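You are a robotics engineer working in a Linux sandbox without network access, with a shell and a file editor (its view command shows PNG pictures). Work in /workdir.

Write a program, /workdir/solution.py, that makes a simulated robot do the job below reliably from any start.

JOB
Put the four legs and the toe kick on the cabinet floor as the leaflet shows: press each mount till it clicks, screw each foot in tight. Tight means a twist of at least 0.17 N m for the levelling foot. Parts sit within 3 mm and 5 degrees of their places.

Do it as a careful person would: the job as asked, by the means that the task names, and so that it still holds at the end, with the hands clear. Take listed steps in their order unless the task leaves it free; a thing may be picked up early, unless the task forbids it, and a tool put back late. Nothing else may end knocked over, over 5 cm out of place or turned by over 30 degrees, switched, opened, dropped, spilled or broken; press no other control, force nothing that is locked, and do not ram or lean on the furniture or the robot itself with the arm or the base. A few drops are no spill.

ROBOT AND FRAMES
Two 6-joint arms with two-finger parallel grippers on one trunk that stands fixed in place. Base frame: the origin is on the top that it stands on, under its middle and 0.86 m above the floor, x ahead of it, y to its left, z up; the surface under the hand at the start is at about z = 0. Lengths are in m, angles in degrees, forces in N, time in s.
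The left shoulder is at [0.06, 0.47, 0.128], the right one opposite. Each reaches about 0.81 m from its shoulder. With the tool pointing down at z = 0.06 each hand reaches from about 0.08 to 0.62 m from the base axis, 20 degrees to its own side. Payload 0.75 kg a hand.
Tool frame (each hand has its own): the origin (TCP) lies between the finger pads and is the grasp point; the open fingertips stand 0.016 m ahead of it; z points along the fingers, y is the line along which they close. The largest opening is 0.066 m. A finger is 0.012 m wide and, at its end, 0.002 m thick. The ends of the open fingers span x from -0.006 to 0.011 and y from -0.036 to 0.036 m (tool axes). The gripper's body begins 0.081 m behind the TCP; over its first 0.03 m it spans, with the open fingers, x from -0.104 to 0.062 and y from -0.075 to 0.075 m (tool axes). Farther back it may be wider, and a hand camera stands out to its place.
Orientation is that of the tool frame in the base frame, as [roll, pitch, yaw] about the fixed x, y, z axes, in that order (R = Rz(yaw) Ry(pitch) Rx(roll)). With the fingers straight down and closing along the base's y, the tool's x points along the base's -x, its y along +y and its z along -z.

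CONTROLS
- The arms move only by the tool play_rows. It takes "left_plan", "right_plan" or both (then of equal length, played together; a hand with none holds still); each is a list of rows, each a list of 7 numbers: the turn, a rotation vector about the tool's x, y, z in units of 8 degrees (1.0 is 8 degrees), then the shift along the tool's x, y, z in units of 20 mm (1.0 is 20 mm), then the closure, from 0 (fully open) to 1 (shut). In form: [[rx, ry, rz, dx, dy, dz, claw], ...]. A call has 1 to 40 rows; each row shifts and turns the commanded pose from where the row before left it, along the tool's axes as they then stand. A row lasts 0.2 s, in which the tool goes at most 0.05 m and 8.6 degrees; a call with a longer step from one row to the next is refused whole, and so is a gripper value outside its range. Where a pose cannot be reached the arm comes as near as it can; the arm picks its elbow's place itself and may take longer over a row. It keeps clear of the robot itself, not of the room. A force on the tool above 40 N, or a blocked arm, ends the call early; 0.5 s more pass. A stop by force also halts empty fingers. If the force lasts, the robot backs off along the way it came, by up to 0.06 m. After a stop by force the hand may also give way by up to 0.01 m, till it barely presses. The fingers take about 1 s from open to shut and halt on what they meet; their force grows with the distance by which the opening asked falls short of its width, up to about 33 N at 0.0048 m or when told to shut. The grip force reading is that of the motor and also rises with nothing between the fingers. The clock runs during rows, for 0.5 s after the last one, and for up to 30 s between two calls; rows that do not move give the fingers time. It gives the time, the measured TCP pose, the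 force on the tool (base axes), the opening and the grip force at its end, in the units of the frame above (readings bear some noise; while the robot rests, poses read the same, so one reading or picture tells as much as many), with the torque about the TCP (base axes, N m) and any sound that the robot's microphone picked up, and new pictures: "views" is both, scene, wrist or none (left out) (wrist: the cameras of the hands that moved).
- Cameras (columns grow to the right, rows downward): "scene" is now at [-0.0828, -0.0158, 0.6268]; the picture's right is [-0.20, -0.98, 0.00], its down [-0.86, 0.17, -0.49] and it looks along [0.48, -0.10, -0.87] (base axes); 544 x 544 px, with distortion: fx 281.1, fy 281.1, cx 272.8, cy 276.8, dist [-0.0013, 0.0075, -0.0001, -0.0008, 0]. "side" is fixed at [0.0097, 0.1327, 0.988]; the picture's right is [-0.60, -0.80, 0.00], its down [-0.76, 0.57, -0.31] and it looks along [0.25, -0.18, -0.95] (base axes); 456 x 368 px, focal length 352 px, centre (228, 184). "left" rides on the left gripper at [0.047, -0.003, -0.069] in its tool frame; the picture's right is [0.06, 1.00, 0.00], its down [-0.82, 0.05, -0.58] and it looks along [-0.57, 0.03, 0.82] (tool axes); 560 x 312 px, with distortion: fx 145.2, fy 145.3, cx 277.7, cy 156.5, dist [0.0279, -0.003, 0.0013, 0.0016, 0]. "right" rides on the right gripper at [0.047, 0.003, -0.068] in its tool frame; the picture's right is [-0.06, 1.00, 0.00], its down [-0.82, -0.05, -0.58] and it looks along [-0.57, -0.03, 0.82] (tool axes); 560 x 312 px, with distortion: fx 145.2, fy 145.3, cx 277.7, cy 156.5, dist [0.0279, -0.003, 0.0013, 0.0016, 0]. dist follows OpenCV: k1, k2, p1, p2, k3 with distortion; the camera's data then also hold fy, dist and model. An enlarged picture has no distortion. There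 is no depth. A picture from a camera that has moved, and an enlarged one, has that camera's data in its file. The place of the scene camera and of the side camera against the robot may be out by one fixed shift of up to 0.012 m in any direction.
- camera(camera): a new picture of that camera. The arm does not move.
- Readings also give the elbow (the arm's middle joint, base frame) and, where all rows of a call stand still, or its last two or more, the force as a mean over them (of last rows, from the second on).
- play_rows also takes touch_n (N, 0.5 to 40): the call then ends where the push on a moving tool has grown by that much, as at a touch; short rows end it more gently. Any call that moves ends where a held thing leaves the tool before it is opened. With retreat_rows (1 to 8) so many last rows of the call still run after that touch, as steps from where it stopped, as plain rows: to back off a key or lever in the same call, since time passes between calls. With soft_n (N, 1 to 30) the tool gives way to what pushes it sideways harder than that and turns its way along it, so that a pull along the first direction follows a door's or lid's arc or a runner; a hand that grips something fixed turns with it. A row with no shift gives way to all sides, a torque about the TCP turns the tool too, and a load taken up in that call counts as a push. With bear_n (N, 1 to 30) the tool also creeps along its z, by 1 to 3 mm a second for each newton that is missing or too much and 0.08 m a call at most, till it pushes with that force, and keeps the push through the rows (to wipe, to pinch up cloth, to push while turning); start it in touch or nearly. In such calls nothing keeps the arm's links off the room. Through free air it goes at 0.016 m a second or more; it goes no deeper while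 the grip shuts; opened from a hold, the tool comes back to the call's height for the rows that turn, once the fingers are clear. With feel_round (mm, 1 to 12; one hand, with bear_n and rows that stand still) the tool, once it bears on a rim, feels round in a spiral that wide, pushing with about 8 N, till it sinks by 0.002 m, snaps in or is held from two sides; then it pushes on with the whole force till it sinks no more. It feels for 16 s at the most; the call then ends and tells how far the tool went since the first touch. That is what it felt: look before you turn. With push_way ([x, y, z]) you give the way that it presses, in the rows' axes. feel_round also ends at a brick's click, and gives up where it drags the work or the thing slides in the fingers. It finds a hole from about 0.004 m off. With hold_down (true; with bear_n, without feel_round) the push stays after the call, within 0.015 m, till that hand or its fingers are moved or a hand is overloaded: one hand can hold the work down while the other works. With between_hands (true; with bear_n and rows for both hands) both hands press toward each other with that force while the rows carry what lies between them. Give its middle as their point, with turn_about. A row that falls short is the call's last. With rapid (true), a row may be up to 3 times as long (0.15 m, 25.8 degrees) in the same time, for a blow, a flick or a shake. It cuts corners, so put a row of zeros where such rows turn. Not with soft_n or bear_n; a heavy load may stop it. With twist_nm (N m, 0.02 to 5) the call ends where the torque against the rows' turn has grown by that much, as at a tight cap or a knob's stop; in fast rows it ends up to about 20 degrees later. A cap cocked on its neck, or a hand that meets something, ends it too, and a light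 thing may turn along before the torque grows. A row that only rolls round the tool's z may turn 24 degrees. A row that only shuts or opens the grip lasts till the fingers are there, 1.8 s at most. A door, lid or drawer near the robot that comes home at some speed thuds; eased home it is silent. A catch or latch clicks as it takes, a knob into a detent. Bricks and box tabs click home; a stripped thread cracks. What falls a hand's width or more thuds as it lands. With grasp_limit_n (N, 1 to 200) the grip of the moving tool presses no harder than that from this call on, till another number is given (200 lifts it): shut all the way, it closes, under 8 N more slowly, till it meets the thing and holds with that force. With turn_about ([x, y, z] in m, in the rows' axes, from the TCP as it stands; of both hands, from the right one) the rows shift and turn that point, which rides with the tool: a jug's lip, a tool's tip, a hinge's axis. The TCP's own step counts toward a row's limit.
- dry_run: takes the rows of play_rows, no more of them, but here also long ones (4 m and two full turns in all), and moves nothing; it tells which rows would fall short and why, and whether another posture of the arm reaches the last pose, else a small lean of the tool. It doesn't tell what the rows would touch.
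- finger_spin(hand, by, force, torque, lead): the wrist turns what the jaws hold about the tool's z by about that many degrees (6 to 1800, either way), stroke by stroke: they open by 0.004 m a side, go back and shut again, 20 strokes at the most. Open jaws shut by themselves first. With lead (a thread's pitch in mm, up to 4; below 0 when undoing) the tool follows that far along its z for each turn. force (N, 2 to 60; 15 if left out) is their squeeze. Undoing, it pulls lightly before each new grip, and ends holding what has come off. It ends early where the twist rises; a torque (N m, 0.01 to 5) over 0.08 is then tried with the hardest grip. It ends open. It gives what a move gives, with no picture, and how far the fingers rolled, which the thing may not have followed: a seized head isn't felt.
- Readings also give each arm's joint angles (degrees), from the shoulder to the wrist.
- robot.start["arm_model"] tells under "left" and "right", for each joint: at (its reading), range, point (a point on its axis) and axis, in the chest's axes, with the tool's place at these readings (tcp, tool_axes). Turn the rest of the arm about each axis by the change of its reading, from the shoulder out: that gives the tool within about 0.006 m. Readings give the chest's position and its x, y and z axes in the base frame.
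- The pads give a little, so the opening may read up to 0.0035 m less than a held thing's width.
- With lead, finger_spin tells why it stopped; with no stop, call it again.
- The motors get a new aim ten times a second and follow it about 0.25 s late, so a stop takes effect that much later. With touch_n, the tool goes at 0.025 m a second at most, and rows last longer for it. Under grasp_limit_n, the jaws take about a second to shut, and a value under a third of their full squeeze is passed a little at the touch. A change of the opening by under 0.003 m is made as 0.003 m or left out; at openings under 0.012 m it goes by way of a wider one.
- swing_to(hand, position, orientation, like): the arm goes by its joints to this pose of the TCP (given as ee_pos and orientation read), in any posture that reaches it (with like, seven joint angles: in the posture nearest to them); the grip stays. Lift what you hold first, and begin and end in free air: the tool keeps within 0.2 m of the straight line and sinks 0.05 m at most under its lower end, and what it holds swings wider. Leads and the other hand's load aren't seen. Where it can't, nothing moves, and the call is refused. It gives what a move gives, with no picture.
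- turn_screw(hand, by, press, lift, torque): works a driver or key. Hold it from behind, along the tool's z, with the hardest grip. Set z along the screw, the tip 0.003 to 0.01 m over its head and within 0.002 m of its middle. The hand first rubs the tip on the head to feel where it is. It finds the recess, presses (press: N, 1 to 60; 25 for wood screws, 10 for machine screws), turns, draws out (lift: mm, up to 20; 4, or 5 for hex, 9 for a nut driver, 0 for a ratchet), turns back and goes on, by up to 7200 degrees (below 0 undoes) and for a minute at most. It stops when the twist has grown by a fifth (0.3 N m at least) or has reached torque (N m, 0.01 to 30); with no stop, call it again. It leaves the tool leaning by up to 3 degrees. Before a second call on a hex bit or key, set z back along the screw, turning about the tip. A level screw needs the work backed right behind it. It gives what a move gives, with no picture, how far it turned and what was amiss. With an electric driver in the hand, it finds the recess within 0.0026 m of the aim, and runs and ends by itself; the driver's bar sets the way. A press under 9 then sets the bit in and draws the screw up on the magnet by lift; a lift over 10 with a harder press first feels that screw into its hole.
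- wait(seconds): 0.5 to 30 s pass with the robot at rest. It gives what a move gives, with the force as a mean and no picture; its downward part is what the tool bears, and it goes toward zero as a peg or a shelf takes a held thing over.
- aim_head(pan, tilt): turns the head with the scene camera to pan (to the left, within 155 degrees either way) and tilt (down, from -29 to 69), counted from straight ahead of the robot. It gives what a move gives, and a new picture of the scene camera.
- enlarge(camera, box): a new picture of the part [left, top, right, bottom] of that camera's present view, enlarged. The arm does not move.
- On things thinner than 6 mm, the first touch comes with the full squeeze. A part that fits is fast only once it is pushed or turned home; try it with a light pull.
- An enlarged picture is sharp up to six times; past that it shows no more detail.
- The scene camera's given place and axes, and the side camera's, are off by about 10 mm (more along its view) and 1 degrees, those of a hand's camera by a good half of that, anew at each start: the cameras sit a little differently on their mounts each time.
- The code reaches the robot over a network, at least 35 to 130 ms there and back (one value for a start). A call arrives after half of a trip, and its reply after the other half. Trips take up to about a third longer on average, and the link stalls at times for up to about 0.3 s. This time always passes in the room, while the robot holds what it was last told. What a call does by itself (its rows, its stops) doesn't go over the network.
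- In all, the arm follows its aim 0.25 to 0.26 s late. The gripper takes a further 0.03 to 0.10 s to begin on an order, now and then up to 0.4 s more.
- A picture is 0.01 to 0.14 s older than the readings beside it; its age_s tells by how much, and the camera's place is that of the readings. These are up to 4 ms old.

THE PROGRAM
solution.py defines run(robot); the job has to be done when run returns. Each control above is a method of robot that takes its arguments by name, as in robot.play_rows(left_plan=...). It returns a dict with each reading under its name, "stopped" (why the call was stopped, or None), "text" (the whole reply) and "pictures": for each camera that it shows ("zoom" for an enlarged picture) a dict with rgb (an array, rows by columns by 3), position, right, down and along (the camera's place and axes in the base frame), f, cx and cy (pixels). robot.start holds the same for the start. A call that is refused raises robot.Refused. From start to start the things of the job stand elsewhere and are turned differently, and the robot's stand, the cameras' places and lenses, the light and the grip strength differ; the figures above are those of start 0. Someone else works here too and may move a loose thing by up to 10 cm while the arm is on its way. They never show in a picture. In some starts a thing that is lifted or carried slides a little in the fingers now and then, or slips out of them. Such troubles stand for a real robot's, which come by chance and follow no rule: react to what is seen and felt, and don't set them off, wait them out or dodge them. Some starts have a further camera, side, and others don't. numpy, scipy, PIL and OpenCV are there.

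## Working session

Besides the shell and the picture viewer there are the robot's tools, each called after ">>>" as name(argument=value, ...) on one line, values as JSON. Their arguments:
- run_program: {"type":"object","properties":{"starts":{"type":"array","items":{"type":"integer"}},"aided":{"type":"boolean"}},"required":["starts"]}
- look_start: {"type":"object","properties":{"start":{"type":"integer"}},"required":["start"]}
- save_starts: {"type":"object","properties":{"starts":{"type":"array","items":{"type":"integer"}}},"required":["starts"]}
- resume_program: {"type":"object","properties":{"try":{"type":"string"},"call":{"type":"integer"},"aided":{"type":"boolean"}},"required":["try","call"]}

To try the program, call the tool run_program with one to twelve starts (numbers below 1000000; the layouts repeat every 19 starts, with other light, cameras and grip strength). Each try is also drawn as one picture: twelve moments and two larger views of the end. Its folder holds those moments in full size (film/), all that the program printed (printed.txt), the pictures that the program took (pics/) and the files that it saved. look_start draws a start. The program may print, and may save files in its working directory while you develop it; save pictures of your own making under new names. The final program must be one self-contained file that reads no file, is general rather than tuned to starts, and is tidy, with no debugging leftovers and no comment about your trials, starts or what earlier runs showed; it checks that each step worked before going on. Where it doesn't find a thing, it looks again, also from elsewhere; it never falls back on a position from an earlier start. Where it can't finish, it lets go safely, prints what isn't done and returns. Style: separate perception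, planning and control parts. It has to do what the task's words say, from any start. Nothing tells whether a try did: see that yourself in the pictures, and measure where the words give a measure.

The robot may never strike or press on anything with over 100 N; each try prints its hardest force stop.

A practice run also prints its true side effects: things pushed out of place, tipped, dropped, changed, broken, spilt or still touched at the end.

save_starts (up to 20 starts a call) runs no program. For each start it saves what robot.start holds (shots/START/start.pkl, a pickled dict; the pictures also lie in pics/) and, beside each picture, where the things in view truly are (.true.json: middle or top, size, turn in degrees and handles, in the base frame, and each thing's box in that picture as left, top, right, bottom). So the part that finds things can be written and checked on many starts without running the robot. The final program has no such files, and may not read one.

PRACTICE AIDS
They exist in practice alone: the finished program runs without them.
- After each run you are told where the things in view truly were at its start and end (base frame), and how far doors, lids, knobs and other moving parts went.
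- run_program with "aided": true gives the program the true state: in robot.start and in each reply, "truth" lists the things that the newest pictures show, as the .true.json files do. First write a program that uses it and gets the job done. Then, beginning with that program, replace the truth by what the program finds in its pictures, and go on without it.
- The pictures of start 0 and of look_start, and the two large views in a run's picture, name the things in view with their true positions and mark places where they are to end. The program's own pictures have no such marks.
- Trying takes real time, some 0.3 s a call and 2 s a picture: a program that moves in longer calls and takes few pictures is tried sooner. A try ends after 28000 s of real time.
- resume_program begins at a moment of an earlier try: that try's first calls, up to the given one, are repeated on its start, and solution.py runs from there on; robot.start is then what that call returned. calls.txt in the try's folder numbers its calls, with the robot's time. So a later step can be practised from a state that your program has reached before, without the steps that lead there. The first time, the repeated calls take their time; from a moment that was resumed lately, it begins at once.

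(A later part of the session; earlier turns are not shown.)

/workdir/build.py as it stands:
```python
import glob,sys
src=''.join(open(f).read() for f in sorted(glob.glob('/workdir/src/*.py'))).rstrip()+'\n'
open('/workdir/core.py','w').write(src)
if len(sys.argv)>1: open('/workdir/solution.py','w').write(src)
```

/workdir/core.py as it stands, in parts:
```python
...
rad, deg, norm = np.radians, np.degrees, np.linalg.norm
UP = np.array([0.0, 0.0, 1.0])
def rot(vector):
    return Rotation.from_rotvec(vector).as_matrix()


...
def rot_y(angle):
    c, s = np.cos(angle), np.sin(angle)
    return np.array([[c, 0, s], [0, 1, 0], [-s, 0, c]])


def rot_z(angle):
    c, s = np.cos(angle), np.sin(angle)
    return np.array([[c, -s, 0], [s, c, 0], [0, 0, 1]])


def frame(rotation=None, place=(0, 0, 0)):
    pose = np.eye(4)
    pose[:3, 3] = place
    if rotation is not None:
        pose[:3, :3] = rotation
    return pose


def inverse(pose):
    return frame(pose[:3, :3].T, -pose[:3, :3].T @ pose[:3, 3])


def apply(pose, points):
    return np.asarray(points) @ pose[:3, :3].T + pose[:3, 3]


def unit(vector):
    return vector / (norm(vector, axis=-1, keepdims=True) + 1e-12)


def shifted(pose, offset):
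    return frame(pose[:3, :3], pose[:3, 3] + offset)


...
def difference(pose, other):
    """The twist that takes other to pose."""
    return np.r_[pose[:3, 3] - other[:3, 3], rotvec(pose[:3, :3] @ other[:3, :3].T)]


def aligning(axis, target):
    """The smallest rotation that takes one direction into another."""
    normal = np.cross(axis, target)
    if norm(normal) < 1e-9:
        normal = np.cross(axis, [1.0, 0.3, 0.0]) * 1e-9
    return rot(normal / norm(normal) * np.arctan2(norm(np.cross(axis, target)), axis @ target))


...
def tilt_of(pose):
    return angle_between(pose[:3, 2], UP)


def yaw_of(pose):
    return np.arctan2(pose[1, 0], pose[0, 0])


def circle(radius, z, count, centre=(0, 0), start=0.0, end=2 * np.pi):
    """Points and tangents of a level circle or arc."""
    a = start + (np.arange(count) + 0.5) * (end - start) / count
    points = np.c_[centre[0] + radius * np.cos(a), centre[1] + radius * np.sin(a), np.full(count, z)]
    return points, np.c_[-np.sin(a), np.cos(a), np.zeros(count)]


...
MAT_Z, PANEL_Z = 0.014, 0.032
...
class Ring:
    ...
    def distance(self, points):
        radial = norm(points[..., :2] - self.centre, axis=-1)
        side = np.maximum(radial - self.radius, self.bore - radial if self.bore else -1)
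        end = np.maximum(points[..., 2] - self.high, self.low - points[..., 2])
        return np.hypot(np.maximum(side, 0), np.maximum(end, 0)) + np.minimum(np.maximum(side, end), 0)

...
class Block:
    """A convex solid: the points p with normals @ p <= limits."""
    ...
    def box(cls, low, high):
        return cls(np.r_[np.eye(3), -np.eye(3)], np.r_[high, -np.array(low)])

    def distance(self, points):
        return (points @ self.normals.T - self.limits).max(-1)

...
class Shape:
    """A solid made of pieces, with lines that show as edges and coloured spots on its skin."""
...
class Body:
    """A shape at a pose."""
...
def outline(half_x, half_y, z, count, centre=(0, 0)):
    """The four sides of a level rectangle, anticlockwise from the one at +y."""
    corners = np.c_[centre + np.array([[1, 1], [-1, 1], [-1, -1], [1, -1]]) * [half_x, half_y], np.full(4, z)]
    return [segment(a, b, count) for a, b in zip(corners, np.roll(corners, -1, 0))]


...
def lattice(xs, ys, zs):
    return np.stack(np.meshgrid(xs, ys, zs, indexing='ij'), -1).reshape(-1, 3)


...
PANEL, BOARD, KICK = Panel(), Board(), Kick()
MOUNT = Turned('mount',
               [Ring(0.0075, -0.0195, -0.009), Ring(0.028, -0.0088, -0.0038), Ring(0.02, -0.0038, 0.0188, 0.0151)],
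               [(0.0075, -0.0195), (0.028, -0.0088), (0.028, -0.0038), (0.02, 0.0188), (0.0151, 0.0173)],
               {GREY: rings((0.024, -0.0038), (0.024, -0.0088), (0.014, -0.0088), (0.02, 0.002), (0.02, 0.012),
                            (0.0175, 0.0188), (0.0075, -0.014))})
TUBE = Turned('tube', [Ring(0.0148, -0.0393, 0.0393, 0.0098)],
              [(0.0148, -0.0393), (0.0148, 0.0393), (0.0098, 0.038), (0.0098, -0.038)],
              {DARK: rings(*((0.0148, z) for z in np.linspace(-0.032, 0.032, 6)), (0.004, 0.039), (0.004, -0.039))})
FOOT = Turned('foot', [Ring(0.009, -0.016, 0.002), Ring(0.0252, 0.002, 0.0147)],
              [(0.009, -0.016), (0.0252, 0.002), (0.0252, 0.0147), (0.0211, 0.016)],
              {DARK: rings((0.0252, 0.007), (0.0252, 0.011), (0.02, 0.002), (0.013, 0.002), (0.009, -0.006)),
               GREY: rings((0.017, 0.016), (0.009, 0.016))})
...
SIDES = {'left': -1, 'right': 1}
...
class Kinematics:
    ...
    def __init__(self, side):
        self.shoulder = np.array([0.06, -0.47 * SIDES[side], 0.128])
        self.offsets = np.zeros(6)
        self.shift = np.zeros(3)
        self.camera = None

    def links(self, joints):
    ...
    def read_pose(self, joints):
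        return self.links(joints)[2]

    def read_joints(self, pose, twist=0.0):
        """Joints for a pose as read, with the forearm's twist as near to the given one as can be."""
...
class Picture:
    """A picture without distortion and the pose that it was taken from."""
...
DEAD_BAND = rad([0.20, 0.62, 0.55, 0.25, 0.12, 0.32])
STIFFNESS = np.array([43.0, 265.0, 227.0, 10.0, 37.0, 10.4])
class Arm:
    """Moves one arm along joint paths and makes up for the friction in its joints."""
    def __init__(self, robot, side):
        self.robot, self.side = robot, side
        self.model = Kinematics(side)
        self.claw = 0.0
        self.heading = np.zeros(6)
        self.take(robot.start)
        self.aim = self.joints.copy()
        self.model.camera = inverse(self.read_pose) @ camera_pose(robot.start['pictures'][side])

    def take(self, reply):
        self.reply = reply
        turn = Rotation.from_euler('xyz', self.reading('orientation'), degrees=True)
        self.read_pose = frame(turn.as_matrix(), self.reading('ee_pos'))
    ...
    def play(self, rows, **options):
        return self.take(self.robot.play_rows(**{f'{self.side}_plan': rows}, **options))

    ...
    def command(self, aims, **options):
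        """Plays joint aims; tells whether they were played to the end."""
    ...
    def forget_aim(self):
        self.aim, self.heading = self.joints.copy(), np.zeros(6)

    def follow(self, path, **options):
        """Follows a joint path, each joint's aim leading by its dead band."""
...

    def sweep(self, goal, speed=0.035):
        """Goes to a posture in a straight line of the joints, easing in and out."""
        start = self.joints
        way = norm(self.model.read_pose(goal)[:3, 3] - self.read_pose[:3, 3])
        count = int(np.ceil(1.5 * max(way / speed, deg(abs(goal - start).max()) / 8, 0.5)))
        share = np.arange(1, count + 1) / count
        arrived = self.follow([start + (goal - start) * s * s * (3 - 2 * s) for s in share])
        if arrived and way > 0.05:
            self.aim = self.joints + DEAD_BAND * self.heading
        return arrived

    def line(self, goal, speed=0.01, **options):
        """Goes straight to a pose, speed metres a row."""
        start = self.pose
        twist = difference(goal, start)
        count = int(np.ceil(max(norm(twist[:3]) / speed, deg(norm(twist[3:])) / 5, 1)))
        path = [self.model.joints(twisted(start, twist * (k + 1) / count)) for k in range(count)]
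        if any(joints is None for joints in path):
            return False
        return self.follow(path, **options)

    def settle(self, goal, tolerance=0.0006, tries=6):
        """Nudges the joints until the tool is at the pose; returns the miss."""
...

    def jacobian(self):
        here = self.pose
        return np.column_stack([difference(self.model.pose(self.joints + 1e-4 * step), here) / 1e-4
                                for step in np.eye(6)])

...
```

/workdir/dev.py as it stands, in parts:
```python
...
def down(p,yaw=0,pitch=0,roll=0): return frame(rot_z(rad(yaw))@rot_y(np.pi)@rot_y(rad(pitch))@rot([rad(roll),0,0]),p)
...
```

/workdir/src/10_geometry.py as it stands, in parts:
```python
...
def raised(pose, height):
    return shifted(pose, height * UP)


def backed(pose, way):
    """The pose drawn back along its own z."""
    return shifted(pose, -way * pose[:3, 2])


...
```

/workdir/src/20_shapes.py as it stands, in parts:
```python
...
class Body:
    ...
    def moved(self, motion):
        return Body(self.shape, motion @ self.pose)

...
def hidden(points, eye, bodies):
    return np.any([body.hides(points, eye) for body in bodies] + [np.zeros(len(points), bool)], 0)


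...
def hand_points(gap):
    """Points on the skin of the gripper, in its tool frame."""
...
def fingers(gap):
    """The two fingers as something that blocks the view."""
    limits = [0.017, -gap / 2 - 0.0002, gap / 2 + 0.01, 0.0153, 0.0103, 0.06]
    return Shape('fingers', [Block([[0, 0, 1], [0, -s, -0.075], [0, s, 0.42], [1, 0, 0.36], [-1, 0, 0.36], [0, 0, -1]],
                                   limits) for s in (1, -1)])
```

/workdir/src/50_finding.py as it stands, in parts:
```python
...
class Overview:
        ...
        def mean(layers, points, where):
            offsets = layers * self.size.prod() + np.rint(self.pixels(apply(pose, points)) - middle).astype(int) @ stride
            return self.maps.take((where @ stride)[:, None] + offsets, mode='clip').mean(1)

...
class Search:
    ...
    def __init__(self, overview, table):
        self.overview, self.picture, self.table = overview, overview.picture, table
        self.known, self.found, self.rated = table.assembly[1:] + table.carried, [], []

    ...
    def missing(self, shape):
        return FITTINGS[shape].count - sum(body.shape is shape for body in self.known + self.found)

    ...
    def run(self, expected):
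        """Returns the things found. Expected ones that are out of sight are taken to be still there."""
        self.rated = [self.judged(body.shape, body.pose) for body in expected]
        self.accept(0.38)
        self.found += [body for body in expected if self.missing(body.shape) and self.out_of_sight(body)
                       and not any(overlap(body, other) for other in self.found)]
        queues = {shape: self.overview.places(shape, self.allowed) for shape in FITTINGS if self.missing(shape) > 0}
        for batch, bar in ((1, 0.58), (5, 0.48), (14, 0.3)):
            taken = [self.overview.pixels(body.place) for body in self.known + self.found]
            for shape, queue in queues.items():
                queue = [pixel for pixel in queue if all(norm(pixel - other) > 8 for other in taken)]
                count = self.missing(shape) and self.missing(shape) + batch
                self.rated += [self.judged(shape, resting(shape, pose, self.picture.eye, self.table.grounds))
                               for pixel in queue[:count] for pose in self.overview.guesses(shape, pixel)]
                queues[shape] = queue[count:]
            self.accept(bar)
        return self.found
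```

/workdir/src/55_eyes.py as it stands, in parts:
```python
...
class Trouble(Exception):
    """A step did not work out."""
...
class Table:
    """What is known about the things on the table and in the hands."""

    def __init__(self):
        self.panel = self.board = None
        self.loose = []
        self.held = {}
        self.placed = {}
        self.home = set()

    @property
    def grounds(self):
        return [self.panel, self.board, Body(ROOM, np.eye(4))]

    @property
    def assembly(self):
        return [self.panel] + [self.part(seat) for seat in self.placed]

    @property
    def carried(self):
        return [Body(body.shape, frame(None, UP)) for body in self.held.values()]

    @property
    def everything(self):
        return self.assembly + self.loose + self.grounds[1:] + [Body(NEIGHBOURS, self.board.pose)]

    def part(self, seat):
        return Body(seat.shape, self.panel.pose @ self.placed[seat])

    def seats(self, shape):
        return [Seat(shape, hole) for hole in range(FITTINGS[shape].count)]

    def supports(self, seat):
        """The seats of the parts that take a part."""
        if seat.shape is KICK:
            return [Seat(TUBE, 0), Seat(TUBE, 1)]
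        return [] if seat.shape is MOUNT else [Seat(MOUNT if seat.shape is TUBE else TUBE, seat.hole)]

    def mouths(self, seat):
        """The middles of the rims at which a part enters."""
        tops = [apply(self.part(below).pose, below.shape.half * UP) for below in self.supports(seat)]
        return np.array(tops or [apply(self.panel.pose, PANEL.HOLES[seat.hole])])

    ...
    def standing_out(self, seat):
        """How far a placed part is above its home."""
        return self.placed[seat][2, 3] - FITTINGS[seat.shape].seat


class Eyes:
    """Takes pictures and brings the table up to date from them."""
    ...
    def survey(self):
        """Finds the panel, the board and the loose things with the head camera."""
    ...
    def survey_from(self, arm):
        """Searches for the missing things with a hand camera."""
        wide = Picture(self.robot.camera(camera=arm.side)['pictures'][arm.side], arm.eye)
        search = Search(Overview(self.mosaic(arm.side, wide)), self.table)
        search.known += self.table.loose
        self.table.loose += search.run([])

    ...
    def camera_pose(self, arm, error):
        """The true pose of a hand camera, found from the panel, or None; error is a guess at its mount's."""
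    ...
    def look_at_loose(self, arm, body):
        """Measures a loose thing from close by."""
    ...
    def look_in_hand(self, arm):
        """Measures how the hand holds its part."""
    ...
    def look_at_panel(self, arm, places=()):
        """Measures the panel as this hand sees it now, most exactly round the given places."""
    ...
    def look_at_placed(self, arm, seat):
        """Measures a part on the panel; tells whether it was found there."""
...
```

```bash
cd /workdir && export OMP_NUM_THREADS=1 && python - <<'E'
s=open('src/55_eyes.py').read()
s=s.replace('''    @property
    def carried(self):
        return [Body(body.shape, frame(None, UP)) for body in self.held.values()]

''','')
open('src/55_eyes.py','w').write(s)
s=open('src/50_finding.py').read()
s=s.replace("table.assembly[1:] + table.carried, [], []","table.assembly[1:], [], []")
s=s.replace("        return FITTINGS[shape].count - sum(body.shape is shape for body in self.known + self.found)","        counted = *self.known, *self.found, *self.table.held.values()\n        return max(0, FITTINGS[shape].count - sum(body.shape is shape for body in counted))")
s=s.replace("if self.missing(shape) > 0}","if self.missing(shape)}")
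open('src/50_finding.py','w').write(s)
E
cat > src/60_planning.py <<'E'
# ----------------------------------------------------------------------------
# Planning
# ----------------------------------------------------------------------------

Move = namedtuple('Move', 'cost side pose opening aim', defaults=(np.inf, None, None, None, None))
SPINS = [frame(rot_z(a)) for a in rad(np.arange(0, 360, 15))]
FLIP = frame(rot_y(np.pi))
PAD = 0.011
# Height at which the pads touch a part, how that changes as the tool leans, and the most it may lean.
HOLDS = {MOUNT: (0.007, 0.009, 90), TUBE: (0.021, 0, 90), KICK: (0.026, 0, 50), FOOT: (0.011, -0.001, 140)}
REGRASP_COST = 3.5
HOLE_REACH = 0.545


def cheapest(moves):
    return min(moves, key=lambda move: move.cost, default=Move())


def grasp(shape, lean):
    """The tool's pose on a part; it leans about the line along which the fingers close."""
    low, rise, _ = HOLDS[shape]
    across = (KICK.FACE + KICK.BACK) / 2 if shape is KICK else 0
    return backed(frame(rot_y(np.pi + rad(lean)), [0, across, low + rise * abs(np.sin(rad(lean)))]), PAD)


def grasps(shape):
    """All grasps of a part, each with its cost, the straightest first."""
    for lean in sorted(range(-HOLDS[shape][2], HOLDS[shape][2] + 1, 10), key=abs):
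        for roll in (SPINS[0], SPINS[12]) if shape is KICK else SPINS[:1]:
            yield min(abs(lean) / 40, 1.5), grasp(shape, lean) @ roll


def spins(shape):
    return SPINS[:1] if shape is KICK else SPINS


def clearance(points, obstacles, enough=0.03):
    """The least distance from each set of points (last but one axis) to the obstacles."""
    flat = points.reshape(-1, 3)
    room = np.full(len(flat), enough)
    for body in obstacles:
        near = ((flat - body.place) ** 2).sum(1) < (body.shape.radius + enough) ** 2
        if near.any():
            room[near] = np.minimum(room[near], body.distance(flat[near]))
    return room.reshape(points.shape[:-1]).min(-1)


def carried(poses, points):
    """The points as they lie with each of the poses."""
    poses = np.asarray(poses)
    return points @ np.swapaxes(poses[..., :3, :3], -1, -2) + poses[..., None, :3, 3]


def arc(start, goal, bump, count):
    """A joint path that eases in and out, while the shoulder lifts the arm by the bump on the way."""
    share = np.arange(1, count + 1) / count
    path = start + np.outer(share ** 2 * (3 - 2 * share), goal - start)
    path[:, 1] -= bump * np.sin(np.pi * share)
    return path


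def pointing_down(place, yaw=0.0):
    return frame(rot_z(yaw) @ rot_y(np.pi), place)


class Planner:
    """Chooses arms, grasps, paths and places from what is known about the table."""

    def __init__(self, table, arms):
        self.table, self.arms = table, arms

    def strain(self, side, pose):
        """How awkward a pose is for an arm; infinite if it cannot take it."""
        joints = self.arms[side].model.joints(pose)
        if joints is None:
            return np.inf
        _, _, elbow, twist, bend, roll = abs(deg(joints))
        if elbow < 25 or twist > 80 or deg(joints[4]) < 14 or bend > 120 or roll > 166:
            return np.inf
        return (max(0, 55 - elbow) / 40 + max(0, 30 - bend) / 20 + max(0, roll - 130) / 80 + (twist / 70) ** 2
                + 0.08 * abs(joints - self.arms[side].joints).sum())

    def reach(self, side, place):
        model = self.arms[side].model
        return norm((place - model.shoulder - model.shift)[..., :2], axis=-1)

    def best_pose(self, side, poses, width, rise, obstacles, steepest=62):
        """The best of the tool poses at which to grip or let go of a thing of that width.

        The hand has to get there along its fingers, and straight down from the height rise."""
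        poses = np.array([pose for pose in poses if tilt_of(pose) > 180 - steepest])
        costs = np.array([self.strain(side, pose) + 0.8 * ((180 - tilt_of(pose)) / 45) ** 2 for pose in poses])
        if not np.isfinite(costs).any():
            return Move()
        poses, costs = poses[np.isfinite(costs)], costs[np.isfinite(costs)]
        ways = [[pose, backed(pose, 0.015), backed(pose, 0.035), raised(pose, rise / 2), raised(pose, rise)]
                for pose in poses]
        costs += [0.5 * max(self.strain(side, way[2]), self.strain(side, way[4])) for way in ways]
        moves = []
        for spare, extra in ((0.022, 0), (0.011, 0.8)):
            opening = min(width + spare, FULL_GAP)
            room = clearance(carried(ways, hand_points(opening)), obstacles).min(1)
            totals = costs + extra + np.where(room < 0.002, np.inf, 3 * (1 - np.minimum(room / 0.016, 1)) ** 2)
            moves.append(Move(totals.min(), side, poses[totals.argmin()], opening))
            if room[totals.argmin()] > 0.008:
                break
        return cheapest(moves)

    def seat_for(self, side, held, seats):
        """The best way to put a held part into one of the seats."""
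        fitting, obstacles, back = FITTINGS[held.shape], self.table.everything, inverse(held.pose)
        return cheapest(self.best_pose(side, [self.table.target(seat) @ spin @ back for spin in spins(held.shape)],
                                       fitting.width, fitting.travel + 0.014, obstacles, 54)._replace(aim=seat)
                        for seat in seats)

    def stands(self, shape, seats, but=None):
        """Free places to set a part down, from where it can go to one of the seats, or else that are out of the way.

        Each is a cost and the poses in which the part may rest there."""
        table, stands = self.table, []
        things = [body for body in table.assembly[1:] + table.loose if body is not but] + self.panel_track()
        helpers = [side for side in SIDES
                   if any(self.reach(side, table.mouths(seat).mean(0)) < HOLE_REACH + 0.03 for seat in seats)]
        for ground in table.grounds[0 if seats else 1:2]:
            steps = (np.linspace(-half, half, int(half / 0.0175) * 2 + 1) for half in ground.shape.HALF - 0.04)
            for place in apply(ground.pose, lattice(*steps, [0])):
                reach = min((self.reach(side, place) for side in helpers), default=0)
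                for tilt in FITTINGS[shape].rests if reach < 0.54 else ():
                    count = 12 if tilt or shape is KICK else 1
                    poses = [frame(rot_z(yaw_of(ground.pose) + 2 * np.pi * k / count) @ rot_y(rad(tilt)), place)
                             for k in range(count)]
                    poses = np.array([raised(pose, place[2] - apply(pose, shape.points)[:, 2].min()) for pose in poses])
                    points = carried(poses, shape.points[::5])
                    room = clearance(points, things, 0.05)
                    points[..., 2] = np.maximum(points[..., 2], place[2] + 0.008)
                    free = (room > 0.012) & (clearance(points, table.everything[-3:] + [table.panel]) > 0.0075)
                    if free.any():
                        cost = tilt / 40 + max(0, reach - 0.44) * 10 + (0.05 - room[free].min()) * 30
                        stands.append((cost, poses[free]))
        return sorted(stands, key=lambda stand: stand[0])

    def stand_for(self, side, held, stands):
        """The best way to set a held part down."""
        best, back, tried = Move(), inverse(held.pose), 0
        for cost, rests in stands:
            poses = [rest @ spin @ back for rest in rests for spin in spins(held.shape)[::1 if len(rests) == 1 else 6]]
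            if cost > best.cost - 0.5 or tried == 10:
                break
            if self.reach(side, rests[0][:3, 3]) < 0.56 and max(map(tilt_of, poses)) > 125:
                move = self.best_pose(side, poses, FITTINGS[held.shape].width, 0.05, self.table.everything, 55)
                best, tried = cheapest([best, move._replace(cost=move.cost + cost)]), tried + 1
        return best

    def pick(self, bodies, seats):
        """The best grasp of one of the bodies: to fit it at once, or else to set it down and take it anew."""
        shape, best = bodies[0].shape, Move()
        ends = (SPINS[0], FLIP) if shape is TUBE else SPINS[:1]
        for extra in (0, REGRASP_COST) if seats else (REGRASP_COST,):
            stands = self.stands(shape, seats, bodies[0] if len(bodies) == 1 else None) if 0 < extra < best.cost - 2 else []
            for cost, hold in grasps(shape) if stands or not extra else ():
                held = Body(shape, inverse(hold))
                for side in SIDES if cost + extra < best.cost - 0.3 else ():
                    move = cheapest(self.best_pose(
                        side, [body.pose @ end @ spin @ hold for end in ends for spin in spins(shape)],
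                        FITTINGS[shape].width, 0.035, [other for other in self.table.everything if other is not body]
                    )._replace(aim=(body, held)) for body in bodies if self.reach(side, body.place) < 0.8)
                    if move.cost + cost + extra < best.cost:
                        then = self.stand_for(side, held, stands) if extra else self.seat_for(side, held, seats)
                        best = cheapest([best, move._replace(cost=move.cost + cost + extra + then.cost)])
        return best

    def put(self, side, seats):
        """The best way to get rid of the part in a hand: aim is its seat, or None where it is set down."""
        held = self.table.held[side]
        move = self.seat_for(side, held, seats)
        if move.cost > REGRASP_COST + 1:
            aside = self.stand_for(side, held, self.stands(held.shape, seats))
            move = cheapest([move, aside._replace(cost=aside.cost + REGRASP_COST)])
        return move

    def from_above(self, seat, hold, width):
        """The best way to bring the upright tool to a placed part; hold is its pose in the part's frame."""
        body = self.table.part(seat)
        place = apply(body.pose, hold[:3, 3])
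        yaws = yaw_of(body.pose) + rad([0, 180] if seat.shape is KICK else np.arange(0, 360, 15))
        others = [other for other in self.table.everything if norm(other.place - body.place) > 0.001]
        return cheapest(self.best_pose(side, [pointing_down(place, yaw) for yaw in yaws], width, 0.02, others)
                        for side in SIDES)

    def stroke(self, seat):
        """The arm to screw a foot in, the wrist's angle at which to begin a stroke, and the stroke's length."""
        body = self.table.part(seat)
        place = body.place + grasp(FOOT, 0)[:3, 3]
        others = [other for other in self.table.everything if norm(other.place - body.place) > 0.001]
        rolls, options = np.arange(-165, 166, 15), []
        for side, arm in self.arms.items():
            joints = self.upright(side, raised(frame(None, place), 0.015)[:3, 3], 0)
            if joints is not None:
                poses = [shifted(arm.model.pose(np.r_[joints[:5], rad(roll)]), -0.018 * UP) for roll in rolls]
                free = np.r_[0, clearance(carried(poses, hand_points(FULL_GAP)), others) > 0.004, 0]
                for first, end in np.flatnonzero(np.diff(free)).reshape(-1, 2):
                    options.append((end - first - 20 * self.reach(side, place), side, rolls[first], rolls[end - 1]))
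        if not options:
            raise Trouble('no arm can turn the foot')
        _, side, first, last = max(options)
        return side, rad(first), last - first

    def upright(self, side, place, roll):
        """The joints that point the tool down at a place with the wrist at the given roll, or None."""
        model = self.arms[side].model
        joints = model.joints(pointing_down(place, np.arctan2(*(place - model.shoulder)[1::-1])))
        return None if joints is None else np.r_[joints[:5], roll]

    def hover(self, side, pose, opening):
        """Where to look from before going on to a pose."""
        for way in (0.08, 0.06, 0.045):
            room = clearance(apply(backed(pose, way), hand_points(opening)), self.table.everything)
            if room > 0.01 and np.isfinite(self.strain(side, backed(pose, way))):
                return backed(pose, way)
        return backed(pose, 0.035)

    def lookout(self, side, pose, seat):
        """A pose near the given one from which the hand camera sees past the held part to the seat's mouth."""
        arm, held = self.arms[side], self.table.held[side]
        mouth = min(self.table.mouths(seat), key=lambda mouth: apply(inverse(pose), mouth)[0])
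        rim = mouth + circle(0.01 if seat.shape is MOUNT else 0.017, 0.001, 12)[0]
        points = np.r_[hand_points(arm.gap), held.points[::4]]
        level = [unit(way - way[2] * UP) for way in pose[:3, :2].T]
        best = -np.inf, raised(pose, FITTINGS[seat.shape].travel + 0.014)
        for back, aside, up in lattice([0, 0.02, 0.035, 0.05, 0.065], [0, -0.04, 0.04], [0.018, 0.035, 0.06]):
            place = shifted(pose, -back * level[0] + aside * level[1] + (FITTINGS[seat.shape].travel + up) * UP)
            eye = place @ arm.model.camera
            local = apply(inverse(eye), rim)
            seen = ((abs(local[:, :2]) < local[:, 2:] * [1.5, 0.98]).all(1)
                    & ~hidden(rim, eye[:3, 3], [held.moved(place), Body(fingers(arm.gap), place)]
                              + self.table.assembly[1:] + self.table.loose))
            merit = seen.mean() - 3 * norm([back, aside, up])
            if merit > best[0] and np.isfinite(self.strain(side, place)) and clearance(
                    apply(place, points), self.table.everything) > 0.012:
                best = merit, place
        return best[1]

    def bump(self, side, goal):
        """The least lift of the shoulder that keeps the hand and its load clear on the way to a posture."""
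        arm = self.arms[side]
        if self.table.panel is None:
            return 0.0
        points = hand_points(max(arm.gap, FULL_GAP * (1 - arm.claw)))
        if side in self.table.held:
            points = np.r_[points, self.table.held[side].points[::4]]
        share = np.arange(21) / 20
        way = norm(arm.model.pose(goal)[:3, 3] - arm.pose[:3, 3])
        shortfalls = {}
        for bump in (0, 0.04, 0.1, 0.18, 0.28, 0.4):
            poses = [arm.model.pose(joints) for joints in (arm.joints, *arc(arm.joints, goal, bump, 20))]
            room = clearance(carried(poses, points), self.table.everything)
            wanted = np.minimum(room[0] - 0.002 + 0.15 * way * share, room[-1] - 0.002 + 0.15 * way * (1 - share))
            shortfalls[bump] = (np.minimum(wanted, 0.025) - room).max()
            if shortfalls[bump] <= 0:
                break
        return min(shortfalls, key=shortfalls.get)

    def parked(self, side):
        return self.arms[side].model.read_joints(pointing_down([0.24, -0.42 * SIDES[side], 0.28], rad(16) * SIDES[side]))

    def panel_views(self, side):
        """Postures, as different as can be, from which a hand camera sees the panel."""
        model, middle, sign = self.arms[side].model, self.table.panel.place, SIDES[side]
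        outward = unit((middle - model.shoulder) * [1, 1, 0])
        for spin, pitch, roll, z in ((0, 0, 0, 0.21), (80, 0, 0, 0.17), (70, 22, -18, 0.17), (0, 32, 0, 0.16),
                                     (-70, 22, 18, 0.17), (-85, 0, 0, 0.17), (-20, -18, 0, 0.19)):
            turn = (rot_z(np.arctan2(outward[1], outward[0])) @ rot_y(-rad(pitch)) @ rot([rad(roll), 0, 0])
                    @ rot_y(np.pi) @ rot_z(rad(spin * sign)))
            look = turn @ [-0.2, 0, 1]
            place = middle + look / look[2] * (z + 0.069 - PANEL_Z) - turn @ model.camera[:3, 3]
            place = np.array([np.clip(place[0], 0.15, 0.4), place[1], z])
            for nearer in np.arange(0, 0.4, 0.01):
                pose = frame(turn, place - nearer * outward)
                joints = model.joints(pose)
                if joints is not None and joints[2] > rad(35) and clearance(
                        apply(pose, hand_points(FULL_GAP)), self.table.everything) > 0.022:
                    yield joints
                    break

    def table_views(self, side):
        """Poses from which a hand camera sees its side of the board."""
        for x, y, yaw in ((0.36, 0.16, 180), (0.2, 0.2, 90), (0.3, 0.25, 0)):
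            pose = pointing_down([x, -y * SIDES[side], 0.27], rad(yaw + 45) * SIDES[side])
            if np.isfinite(self.strain(side, pose)):
                yield pose

    def workable(self, holes, spare=0.0):
        """Which holes lie over the board, so that they bear a push, and within an arm's reach."""
        inside = BOARD.HALF - abs(apply(inverse(self.table.board.pose), holes)[..., :2])
        reach = np.min([self.reach(side, holes) for side in SIDES], 0)
        return (inside.min(-1) > 0.003 + spare) & (reach < HOLE_REACH - spare)

    def panel_shift(self):
        """The least shift of the panel that makes all holes workable, or None if none is needed or will do."""
        table = self.table
        holes = apply(table.panel.pose, PANEL.HOLES)
        if self.workable(holes).all():
            return None
        rim = apply(table.panel.pose, np.concatenate([side[0][::2] for side in outline(*PANEL.HALF, -0.008, 40)]))
        fixed = [table.board] + [body for body in table.loose if body.shape is KICK]
        shifts = lattice(*[np.arange(-0.2, 0.2, 0.005)] * 2, [0])
        for spare in (0.018, 0.008):
            fair = shifts[self.workable(holes + shifts[:, None], spare).all(1)]
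            for shift in sorted(fair, key=norm)[:400]:
                if clearance(rim + shift, fixed) > 0.009:
                    return shift
        return None

    def panel_track(self):
        """The room that the panel needs to be shifted."""
        shift = self.panel_shift()
        if shift is None:
            return []
        room = Shape('track', [Block.box([*-PANEL.HALF - 0.012, -0.02], [*PANEL.HALF + 0.012, 0.2])])
        return [Body(room, shifted(self.table.panel.pose, shift * share)) for share in (0.4, 0.8, 1.1)]


E
python - <<'E'
s=open('/workdir/src/70_arm.py').read()
s=s.replace('''        self.heading = np.zeros(6)
        self.take(robot.start)
        self.aim = self.joints.copy()
        self.model.camera = inverse(self.read_pose) @ camera_pose(robot.start['pictures'][side])

    def take(self, reply):
        self.reply = reply
''','''        self.heard = ''
        self.take(robot.start)
        self.forget_aim()
        self.lens = Picture(robot.start['pictures'][side])
        self.model.camera = inverse(self.read_pose) @ self.lens.pose

    def take(self, reply):
        self.reply = reply
        self.heard += str(reply.get('heard', ''))
''')
s=s.replace('''    @property
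    def gap(self):''','''    @property
    def eye(self):
        return self.pose @ self.model.camera

    @property
    def gap(self):''')
a=s.index("    def sweep"); b=s.index("    def line")
s=s[:a]+'''    def sweep(self, goal, bump=0.0):
        """Goes to a posture by an arc of the joints."""
        way = norm(self.model.read_pose(goal)[:3, 3] - self.read_pose[:3, 3]) + 0.7 * bump
        count = int(np.ceil(1.5 * max(way / 0.033, deg(abs(goal - self.joints).max()) / 8, 0.5)))
        arrived = self.follow(arc(self.joints, goal, bump, count + (way > 0.01)))
        if arrived and way > 0.05:
            self.aim = self.joints + DEAD_BAND * self.heading
        return arrived

'''+s[b:]
a=s.index("    def jacobian"); 
s=s[:a]+'''    def approach(self, goal, way, steps, tolerance):
        """Comes to a pose from the offset way in steps, each correcting the one before; tells whether it got there."""
        for share in np.linspace(1, 0, steps + 1)[1:]:
            pose = shifted(goal, share * way)
            if not self.line(pose) or norm(pose[:3, 3] - self.pose[:3, 3]) > 0.009:
                return False
        return self.settle(goal, tolerance) < 0.003

    def jacobian(self):
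        here = self.pose
        return np.column_stack([difference(self.model.pose(self.joints + 1e-4 * step), here) / 1e-4
                                for step in np.eye(6)])

    def shift_error(self, shift):
        """The turns of the three big joints that shift the tool."""
        jacobian = self.jacobian()[:3, :3]
        return np.r_[np.linalg.solve(jacobian.T @ jacobian + 1e-4 * np.eye(3), jacobian.T @ shift), 0, 0, 0]

    def give(self, force):
        """How far each joint's aim has to lie beyond its place for the tool to exert the force."""
        return self.jacobian()[:3].T @ force / STIFFNESS

    def push(self, force):
        aims = [self.aim + self.give(force) * share for share in (0.25, 0.5, 0.75, 1, 1)]
        return self.command(aims)

    def press(self, goal, most, done=lambda: False):
        """Goes straight down toward a pose and pushes harder, up to a force, for as long as it is held up."""
        rate = np.linalg.lstsq(self.jacobian(), -np.r_[UP, 0, 0, 0], rcond=0.01)[0]
        heading = np.where(abs(rate) > 0.4, np.sign(rate), self.heading)
        lead = self.aim - self.joints + DEAD_BAND * (heading - self.heading)
        self.heading, force = heading, 0.0
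        while force <= most and not done():
            height = self.pose[2, 3] - goal[2, 3]
            joints = self.model.joints(raised(goal, height - 0.003))
            if joints is None or height < -0.007 or norm(self.pose[:2, 3] - goal[:2, 3]) > 0.008:
                break
            if not self.command([joints + lead + self.give(-force * UP)] * 2):
                break
            if height - (self.pose[2, 3] - goal[2, 3]) < 0.0012:
                force += 4

    def relax(self):
        """Takes the load off the tool."""
        self.command([(self.aim + self.joints) / 2, self.joints])
        self.heading = np.zeros(6)

    def roll(self, angle, step=23.0, **options):
        """Turns the wrist by an angle in degrees; tells whether it got to the end."""
        count = int(np.ceil(abs(angle) / step + 1e-6))
        rows = [[0, 0, float(angle / count / 8), 0, 0, 0, self.claw]] * count + [[0, 0, 0, 0, 0, 0, self.claw]]
        if self.play(rows, **options)['stopped']:
            self.forget_aim()
            return False
        self.aim[5] += rad(angle)
        self.heading[5] = np.sign(angle)
        return True

    def set_opening(self, opening):
        """Sets the opening that the fingers take during the next move."""
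        self.claw = float(np.clip(1 - opening / FULL_GAP, 0, 1))

    def grip(self, opening):
        self.set_opening(opening)
        if self.play([[0, 0, 0, 0, 0, 0, self.claw]])['stopped']:
            self.forget_aim()

    def holds(self, shape):
        return self.claw == 1 and -0.0055 < self.gap - FITTINGS[shape].width < 0.003


'''
open('/workdir/src/70_arm.py','w').write(s)
E
cat > src/80_job.py <<'E'
# ----------------------------------------------------------------------------
# Control: the steps of the job
# ----------------------------------------------------------------------------

TIGHT = 0.22
# The hardest push while the fingers hold a part, and how deep it has to be in before they let go.
PRESSES = {MOUNT: (30, 0.003), TUBE: (28, 0.008), KICK: (14, 0.012), FOOT: (5, 0.006)}


class Job:
    """Fits the parts in the leaflet's order and checks each step."""

    def __init__(self, robot):
        self.refused = robot.Refused
        self.arms = {side: Arm(robot, side) for side in SIDES}
        self.table = Table()
        self.eyes = Eyes(robot, self.table)
        self.planner = Planner(self.table, self.arms)
        self.calibrated = set()

    def run(self):
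        try:
            for shape in (MOUNT, TUBE, KICK, FOOT):
                self.fit_all(shape)
        except (Trouble, self.refused) as trouble:
            print(f'Stopped: {trouble}.')
        self.leave()
        for shape in FITTINGS:
            left = len(set(self.table.seats(shape)) - self.table.home)
            print(f'{shape.name}: ' + (f'{left} not fitted' if left else 'done'))

    def fit_all(self, shape):
        troubles, fresh = 0, False
        for _ in range(40):
            if self.table.home.issuperset(self.table.seats(shape)):
                return
            try:
                if not fresh:
                    self.take_stock(shape)
                fresh = True
                self.next_step(shape)
            except (Trouble, self.refused) as trouble:
                troubles, fresh = troubles + 1, False
                if troubles > 9:
                    raise
                print(f'Trying again: {trouble}.')
                self.back_off()
        raise Trouble(f'a {shape.name} will not go home')

    def next_step(self, shape):
        table = self.table
        free = [seat for seat in table.seats(shape) if seat not in table.placed]
        unfinished = [seat for seat in table.placed if seat not in table.home]
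        track = self.planner.panel_track() if shape is MOUNT else []
        if track:
            free = [seat for seat in free if self.planner.workable(table.mouths(seat)).all()]
        if table.held:
            side, held = next(iter(table.held.items()))
            self.deliver(self.arms[side], free if held.shape is shape else [])
        elif unfinished:
            (self.screw_in if unfinished[0].shape is FOOT else self.press_home)(unfinished[0])
        elif track and table.home and (not free or len(table.home) > 1):
            blocking = [body for body in table.loose if body.shape is not KICK and clearance(body.points, track) < 0]
            if blocking:
                self.pick(blocking[:1], [])
            else:
                self.shift_panel()
        else:
            self.pick([body for body in table.loose if body.shape is shape], free)

    def take_stock(self, shape):
        """Looks the table over, and with the hand cameras too if a part that is needed next is missing."""
        for arm in self.arms.values():
            self.park(arm)
        self.eyes.survey()
        for arm in self.arms.values():
            if arm.side not in self.calibrated:
                self.calibrate(arm)
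        for arm in self.arms.values():
            for pose in self.planner.table_views(arm.side):
                counted = *self.table.loose, *self.table.held.values(), *self.table.placed
                if sum(thing.shape is shape for thing in counted) < FITTINGS[shape].count:
                    self.go(arm, pose)
                    self.eyes.survey_from(arm)

    def calibrate(self, arm):
        """Finds how the arm and its camera truly stand, from looks at the panel."""
        arm.model.reset()
        sightings, error = [], np.eye(4)
        for joints in list(self.planner.panel_views(arm.side)):
            self.take_posture(arm, joints)
            seen = self.eyes.camera_pose(arm, error)
            if seen is not None:
                sightings.append((arm.joints, seen))
                error = inverse(arm.eye) @ seen
        if len(sightings) < 4 or np.median(arm.model.calibrate(sightings)) > 0.0015:
            raise Trouble(f'the {arm.side} arm could not be calibrated')
        self.calibrated.add(arm.side)

    def park(self, arm):
        joints = self.planner.parked(arm.side)
        if abs(joints - arm.joints).max() > rad(5) and not arm.sweep(joints, self.planner.bump(arm.side, joints)):
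            raise Trouble(f'the {arm.side} arm was stopped')

    def take_posture(self, arm, joints):
        for other in self.arms.values():
            if other is not arm:
                self.park(other)
        if joints is None or not arm.sweep(joints, self.planner.bump(arm.side, joints)):
            raise Trouble(f'the {arm.side} arm did not get where it should')
        self.check_hold(arm)

    def go(self, arm, pose):
        self.take_posture(arm, arm.model.joints(pose))

    def withdraw(self, arm, way):
        """Moves the tool straight by the offset, or by as much of it as the arm can reach."""
        for share in (1, 0.75, 0.5, 0.3):
            pose = shifted(arm.pose, share * way)
            if arm.model.joints(pose) is not None:
                arm.line(pose)
                return

    def check_hold(self, arm):
        held = self.table.held.get(arm.side)
        if held and not arm.holds(held.shape):
            del self.table.held[arm.side]
            raise Trouble(f'the {held.shape.name} is not in the fingers')

    def close_in(self, arm, pose, way=0.035):
        """Brings the open hand to a pose along its fingers."""
        self.go(arm, backed(pose, way))
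        if not arm.approach(pose, -way * pose[:3, 2], 3, 0.001):
            raise Trouble('the hand met something on its way')

    def let_go(self, arm, opening):
        arm.relax()
        arm.grip(opening)
        self.table.held.pop(arm.side, None)
        self.withdraw(arm, -0.055 * arm.pose[:3, 2])

    def pick(self, bodies, seats):
        """Takes up one of the bodies, with a grasp that suits the seats."""
        if not bodies:
            raise Trouble('a part cannot be found')
        move = self.planner.pick(bodies, seats)
        for _ in range(3):
            if move.cost == np.inf:
                break
            arm, last = self.arms[move.side], move
            arm.set_opening(move.opening)
            self.go(arm, self.planner.hover(arm.side, move.pose, move.opening))
            self.eyes.look_at_loose(arm, move.aim[0])
            move = self.planner.pick([move.aim[0]], seats)
            if move.side == last.side and norm(difference(move.pose, last.pose) / np.repeat([0.025, 0.8], 3)) < 1:
                break
        if move.cost == np.inf:
            raise Trouble(f'no grasp of the {bodies[0].shape.name} was found')
        arm, (body, held) = self.arms[move.side], move.aim
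        arm.set_opening(move.opening)
        self.close_in(arm, move.pose)
        arm.grip(0)
        if not arm.holds(body.shape):
            arm.grip(move.opening)
            raise Trouble(f'the fingers missed the {body.shape.name}')
        self.table.loose.remove(body)
        self.table.held[arm.side] = held
        self.withdraw(arm, 0.06 * UP)
        self.check_hold(arm)
        self.eyes.look_in_hand(arm)

    def deliver(self, arm, seats):
        self.check_hold(arm)
        move = self.planner.put(arm.side, seats)
        if move.cost == np.inf:
            raise Trouble(f'there is no way to put the {self.table.held[arm.side].shape.name} down')
        (self.set_down if move.aim is None else self.insert)(arm, move)

    def set_down(self, arm, move):
        held = self.table.held[arm.side]
        rest = move.pose @ held.pose
        self.go(arm, raised(move.pose, 0.045))
        self.eyes.look_in_hand(arm)
        pose = self.tool_pose(arm, rest)
        if not arm.approach(raised(pose, 0.004), 0.04 * UP, 3, 0.0015):
            raise Trouble('the hand met something on its way')
        arm.press(pose, 3)
        self.table.loose.append(held.moved(arm.pose))
        self.let_go(arm, move.opening)

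    def tool_pose(self, arm, target):
        """The tool's pose that brings the held part to the target, a round part with the least turn."""
        held = self.table.held[arm.side]
        now = arm.pose @ held.pose
        turn = target[:3, :3] if held.shape is KICK else aligning(now[:3, 2], target[:3, 2]) @ now[:3, :3]
        return frame(turn, target[:3, 3]) @ inverse(held.pose)

    def insert(self, arm, move):
        """Puts the held part into its seat and pushes it down."""
        table, seat = self.table, move.aim
        travel, (force, depth) = FITTINGS[seat.shape].travel, PRESSES[seat.shape]
        for _ in range(3):
            self.go(arm, self.planner.lookout(arm.side, move.pose, seat))
            self.eyes.look_in_hand(arm)
            self.eyes.look_at_panel(arm, table.mouths(seat) if seat.shape is MOUNT else ())
            if not any([self.eyes.look_at_placed(arm, below) for below in table.supports(seat)] or [True]):
                raise Trouble(f'the seat of the {seat.shape.name} cannot be made out')
            target = table.target(seat)
            pose = self.tool_pose(arm, target)
            self.go(arm, raised(pose, travel + 0.014))
            arm.approach(raised(pose, travel + 0.003), 0.011 * UP, 2, 0.0005)
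            self.check_hold(arm)
            arm.heard = ''
            arm.press(pose, force, lambda: 'snap' in arm.heard)
            arm.relax()
            self.check_hold(arm)
            self.eyes.look_in_hand(arm)
            placed = arm.pose @ table.held[arm.side].pose
            if placed[2, 3] - target[2, 3] < travel - depth:
                break
            self.withdraw(arm, (travel + 0.015) * UP)
            move = move._replace(pose=self.tool_pose(arm, target))
        else:
            raise Trouble(f'the {seat.shape.name} would not go in')
        table.placed[seat] = inverse(table.panel.pose) @ placed
        self.let_go(arm, move.opening)
        self.check_seat(arm, seat)
        if table.standing_out(seat) < 0.0015 and seat.shape is not FOOT and (seat.shape is not MOUNT or 'snap' in arm.heard):
            table.home.add(seat)

    def check_seat(self, arm, seat):
        """Measures a placed part, and forgets it if it has left its seat."""
        table = self.table
        self.eyes.look_at_panel(arm)
        found = self.eyes.look_at_placed(arm, seat)
        body = table.part(seat)
        if not found or tilt_of(body.pose) > 20 or norm((body.place - table.target(seat)[:3, 3])[:2]) > 0.008:
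            del table.placed[seat]
            table.loose.append(body)
            raise Trouble(f'the {seat.shape.name} is not in its seat')

    def press_home(self, seat):
        """Presses a placed part down with the shut fingers."""
        top = grasp(seat.shape, 0)[:3, 3] * [1, 1, 0] + (seat.shape.half + FINGERTIP + 0.004) * UP
        move = self.planner.from_above(seat, frame(None, top), 0)
        if move.cost == np.inf:
            raise Trouble(f'no arm can press on the {seat.shape.name}')
        arm = self.arms[move.side]
        arm.set_opening(0.04)
        self.go(arm, self.planner.hover(arm.side, move.pose, 0.04))
        self.check_seat(arm, seat)
        pose = frame(move.pose[:3, :3], apply(self.table.part(seat).pose, top) - 0.0025 * move.pose[:3, 0])
        arm.grip(0)
        self.close_in(arm, pose, 0.02)
        arm.heard = ''
        arm.press(raised(pose, -0.025 - self.table.standing_out(seat)), 34, lambda: 'snap' in arm.heard)
        arm.relax()
        self.withdraw(arm, 0.06 * UP)
        arm.grip(0.04)
        self.table.placed[seat][2, 3] = FITTINGS[seat.shape].seat
        self.check_seat(arm, seat)
        if self.table.standing_out(seat) > 0.002:
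            raise Trouble(f'the {seat.shape.name} does not go down')
        self.table.home.add(seat)

    def screw_in(self, seat):
        """Turns a foot, stroke by stroke, until it is down and has twice withstood the twist.

        A push down and sideways keeps the tube from turning along."""
        table = self.table
        side, first, stroke = self.planner.stroke(seat)
        arm = self.arms[side]

        def grip_pose():
            joints = self.planner.upright(side, table.part(seat).place + grasp(FOOT, 0)[:3, 3], first)
            if joints is None:
                raise Trouble('the foot is out of reach')
            return arm.model.pose(joints)

        arm.set_opening(FULL_GAP)
        self.go(arm, self.planner.hover(side, grip_pose(), FULL_GAP))
        self.check_seat(arm, seat)
        self.close_in(arm, grip_pose(), 0.02)
        inward = unit((table.panel.place - table.part(seat).place) * [1, 1, 0])
        stops, stalls = 0, 0
        while stops < 2:
            height = table.standing_out(seat)
            last = height < 0.0035
            arm.grip(0)
            if not arm.holds(FOOT) or stalls > 5:
                arm.grip(FULL_GAP)
                raise Trouble('the foot does not get tight')
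            arm.push((last or stalls > 0) * min(10 + 2 * stalls, 15) * inward - min(14 + 5 * last + 3 * stalls, 25) * UP)
            stopped = not arm.roll(min(stroke, 60) if stops else stroke, 11 if last else 20, twist_nm=TIGHT)
            arm.relax()
            arm.grip(FULL_GAP)
            arm.roll(deg(first - arm.joints[5]))
            self.eyes.look_at_placed(arm, seat)
            stops = stops + 1 if stopped and table.standing_out(seat) < 0.0015 else 0
            stalls += not stops and height - table.standing_out(seat) < 0.0008 * stroke / 330
            arm.settle(grip_pose(), 0.0012, 3)
        self.withdraw(arm, 0.05 * UP)
        self.check_seat(arm, seat)
        table.home.add(seat)

    def shift_panel(self):
        """Drags the panel by a mount that is home."""
        shift = self.planner.panel_shift()
        moves = [self.planner.from_above(seat, grasp(MOUNT, 0), FITTINGS[MOUNT].width)._replace(aim=seat)
                 for seat in self.table.home]
        move = cheapest(move._replace(cost=move.cost + self.planner.strain(move.side, shifted(move.pose, shift)))
                        for move in moves if move.side)
        if move.cost == np.inf:
            raise Trouble('no arm can shift the cabinet floor')
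        arm = self.arms[move.side]
        arm.set_opening(move.opening)
        self.go(arm, self.planner.hover(arm.side, move.pose, move.opening))
        self.check_seat(arm, move.aim)
        pose = frame(move.pose[:3, :3], self.table.part(move.aim).place + grasp(MOUNT, 0)[:3, 3])
        self.close_in(arm, pose)
        arm.grip(0)
        for share in (0.25, 0.5, 0.75, 1, 1) if arm.holds(MOUNT) else ():
            if not arm.line(shifted(pose, share * shift), 0.005):
                break
        self.table.panel.pose = shifted(self.table.panel.pose, (arm.pose[:3, 3] - pose[:3, 3]) * [1, 1, 0])
        self.let_go(arm, move.opening)
        self.take_stock(MOUNT)

    def back_off(self):
        """Gets the hands clear after a trouble."""
        for arm in self.arms.values():
            if arm.pose[2, 3] < 0.2:
                arm.relax()
                self.withdraw(arm, 0.05 * (UP if arm.side in self.table.held else -arm.pose[:3, 2]))

    def leave(self):
        """Sets down what the hands still hold and takes them clear."""
        for arm in self.arms.values():
            try:
                if arm.side in self.table.held:
                    self.deliver(arm, [])
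                self.park(arm)
            except (Trouble, self.refused) as trouble:
                print(f'The {arm.side} hand is not clear: {trouble}.')


def run(robot):
    Job(robot).run()
E
python - <<'E'
s=open('/workdir/src/30_kinematics.py').read()
s=s.replace('''        self.offsets = np.zeros(6)
        self.shift = np.zeros(3)
        self.camera = None
''','''        self.offsets = np.zeros(6)
        self.shift = np.zeros(3)
        self.camera = None
''')
open('/workdir/src/30_kinematics.py','w').write(s)
s=open('/workdir/src/80_job.py').read()
s=s.replace("        arm.model.reset()\n","")
open('/workdir/src/80_job.py','w').write(s)
E
python build.py; python -c "import core"; wc -l core.py
```

```text
1944 core.py
```

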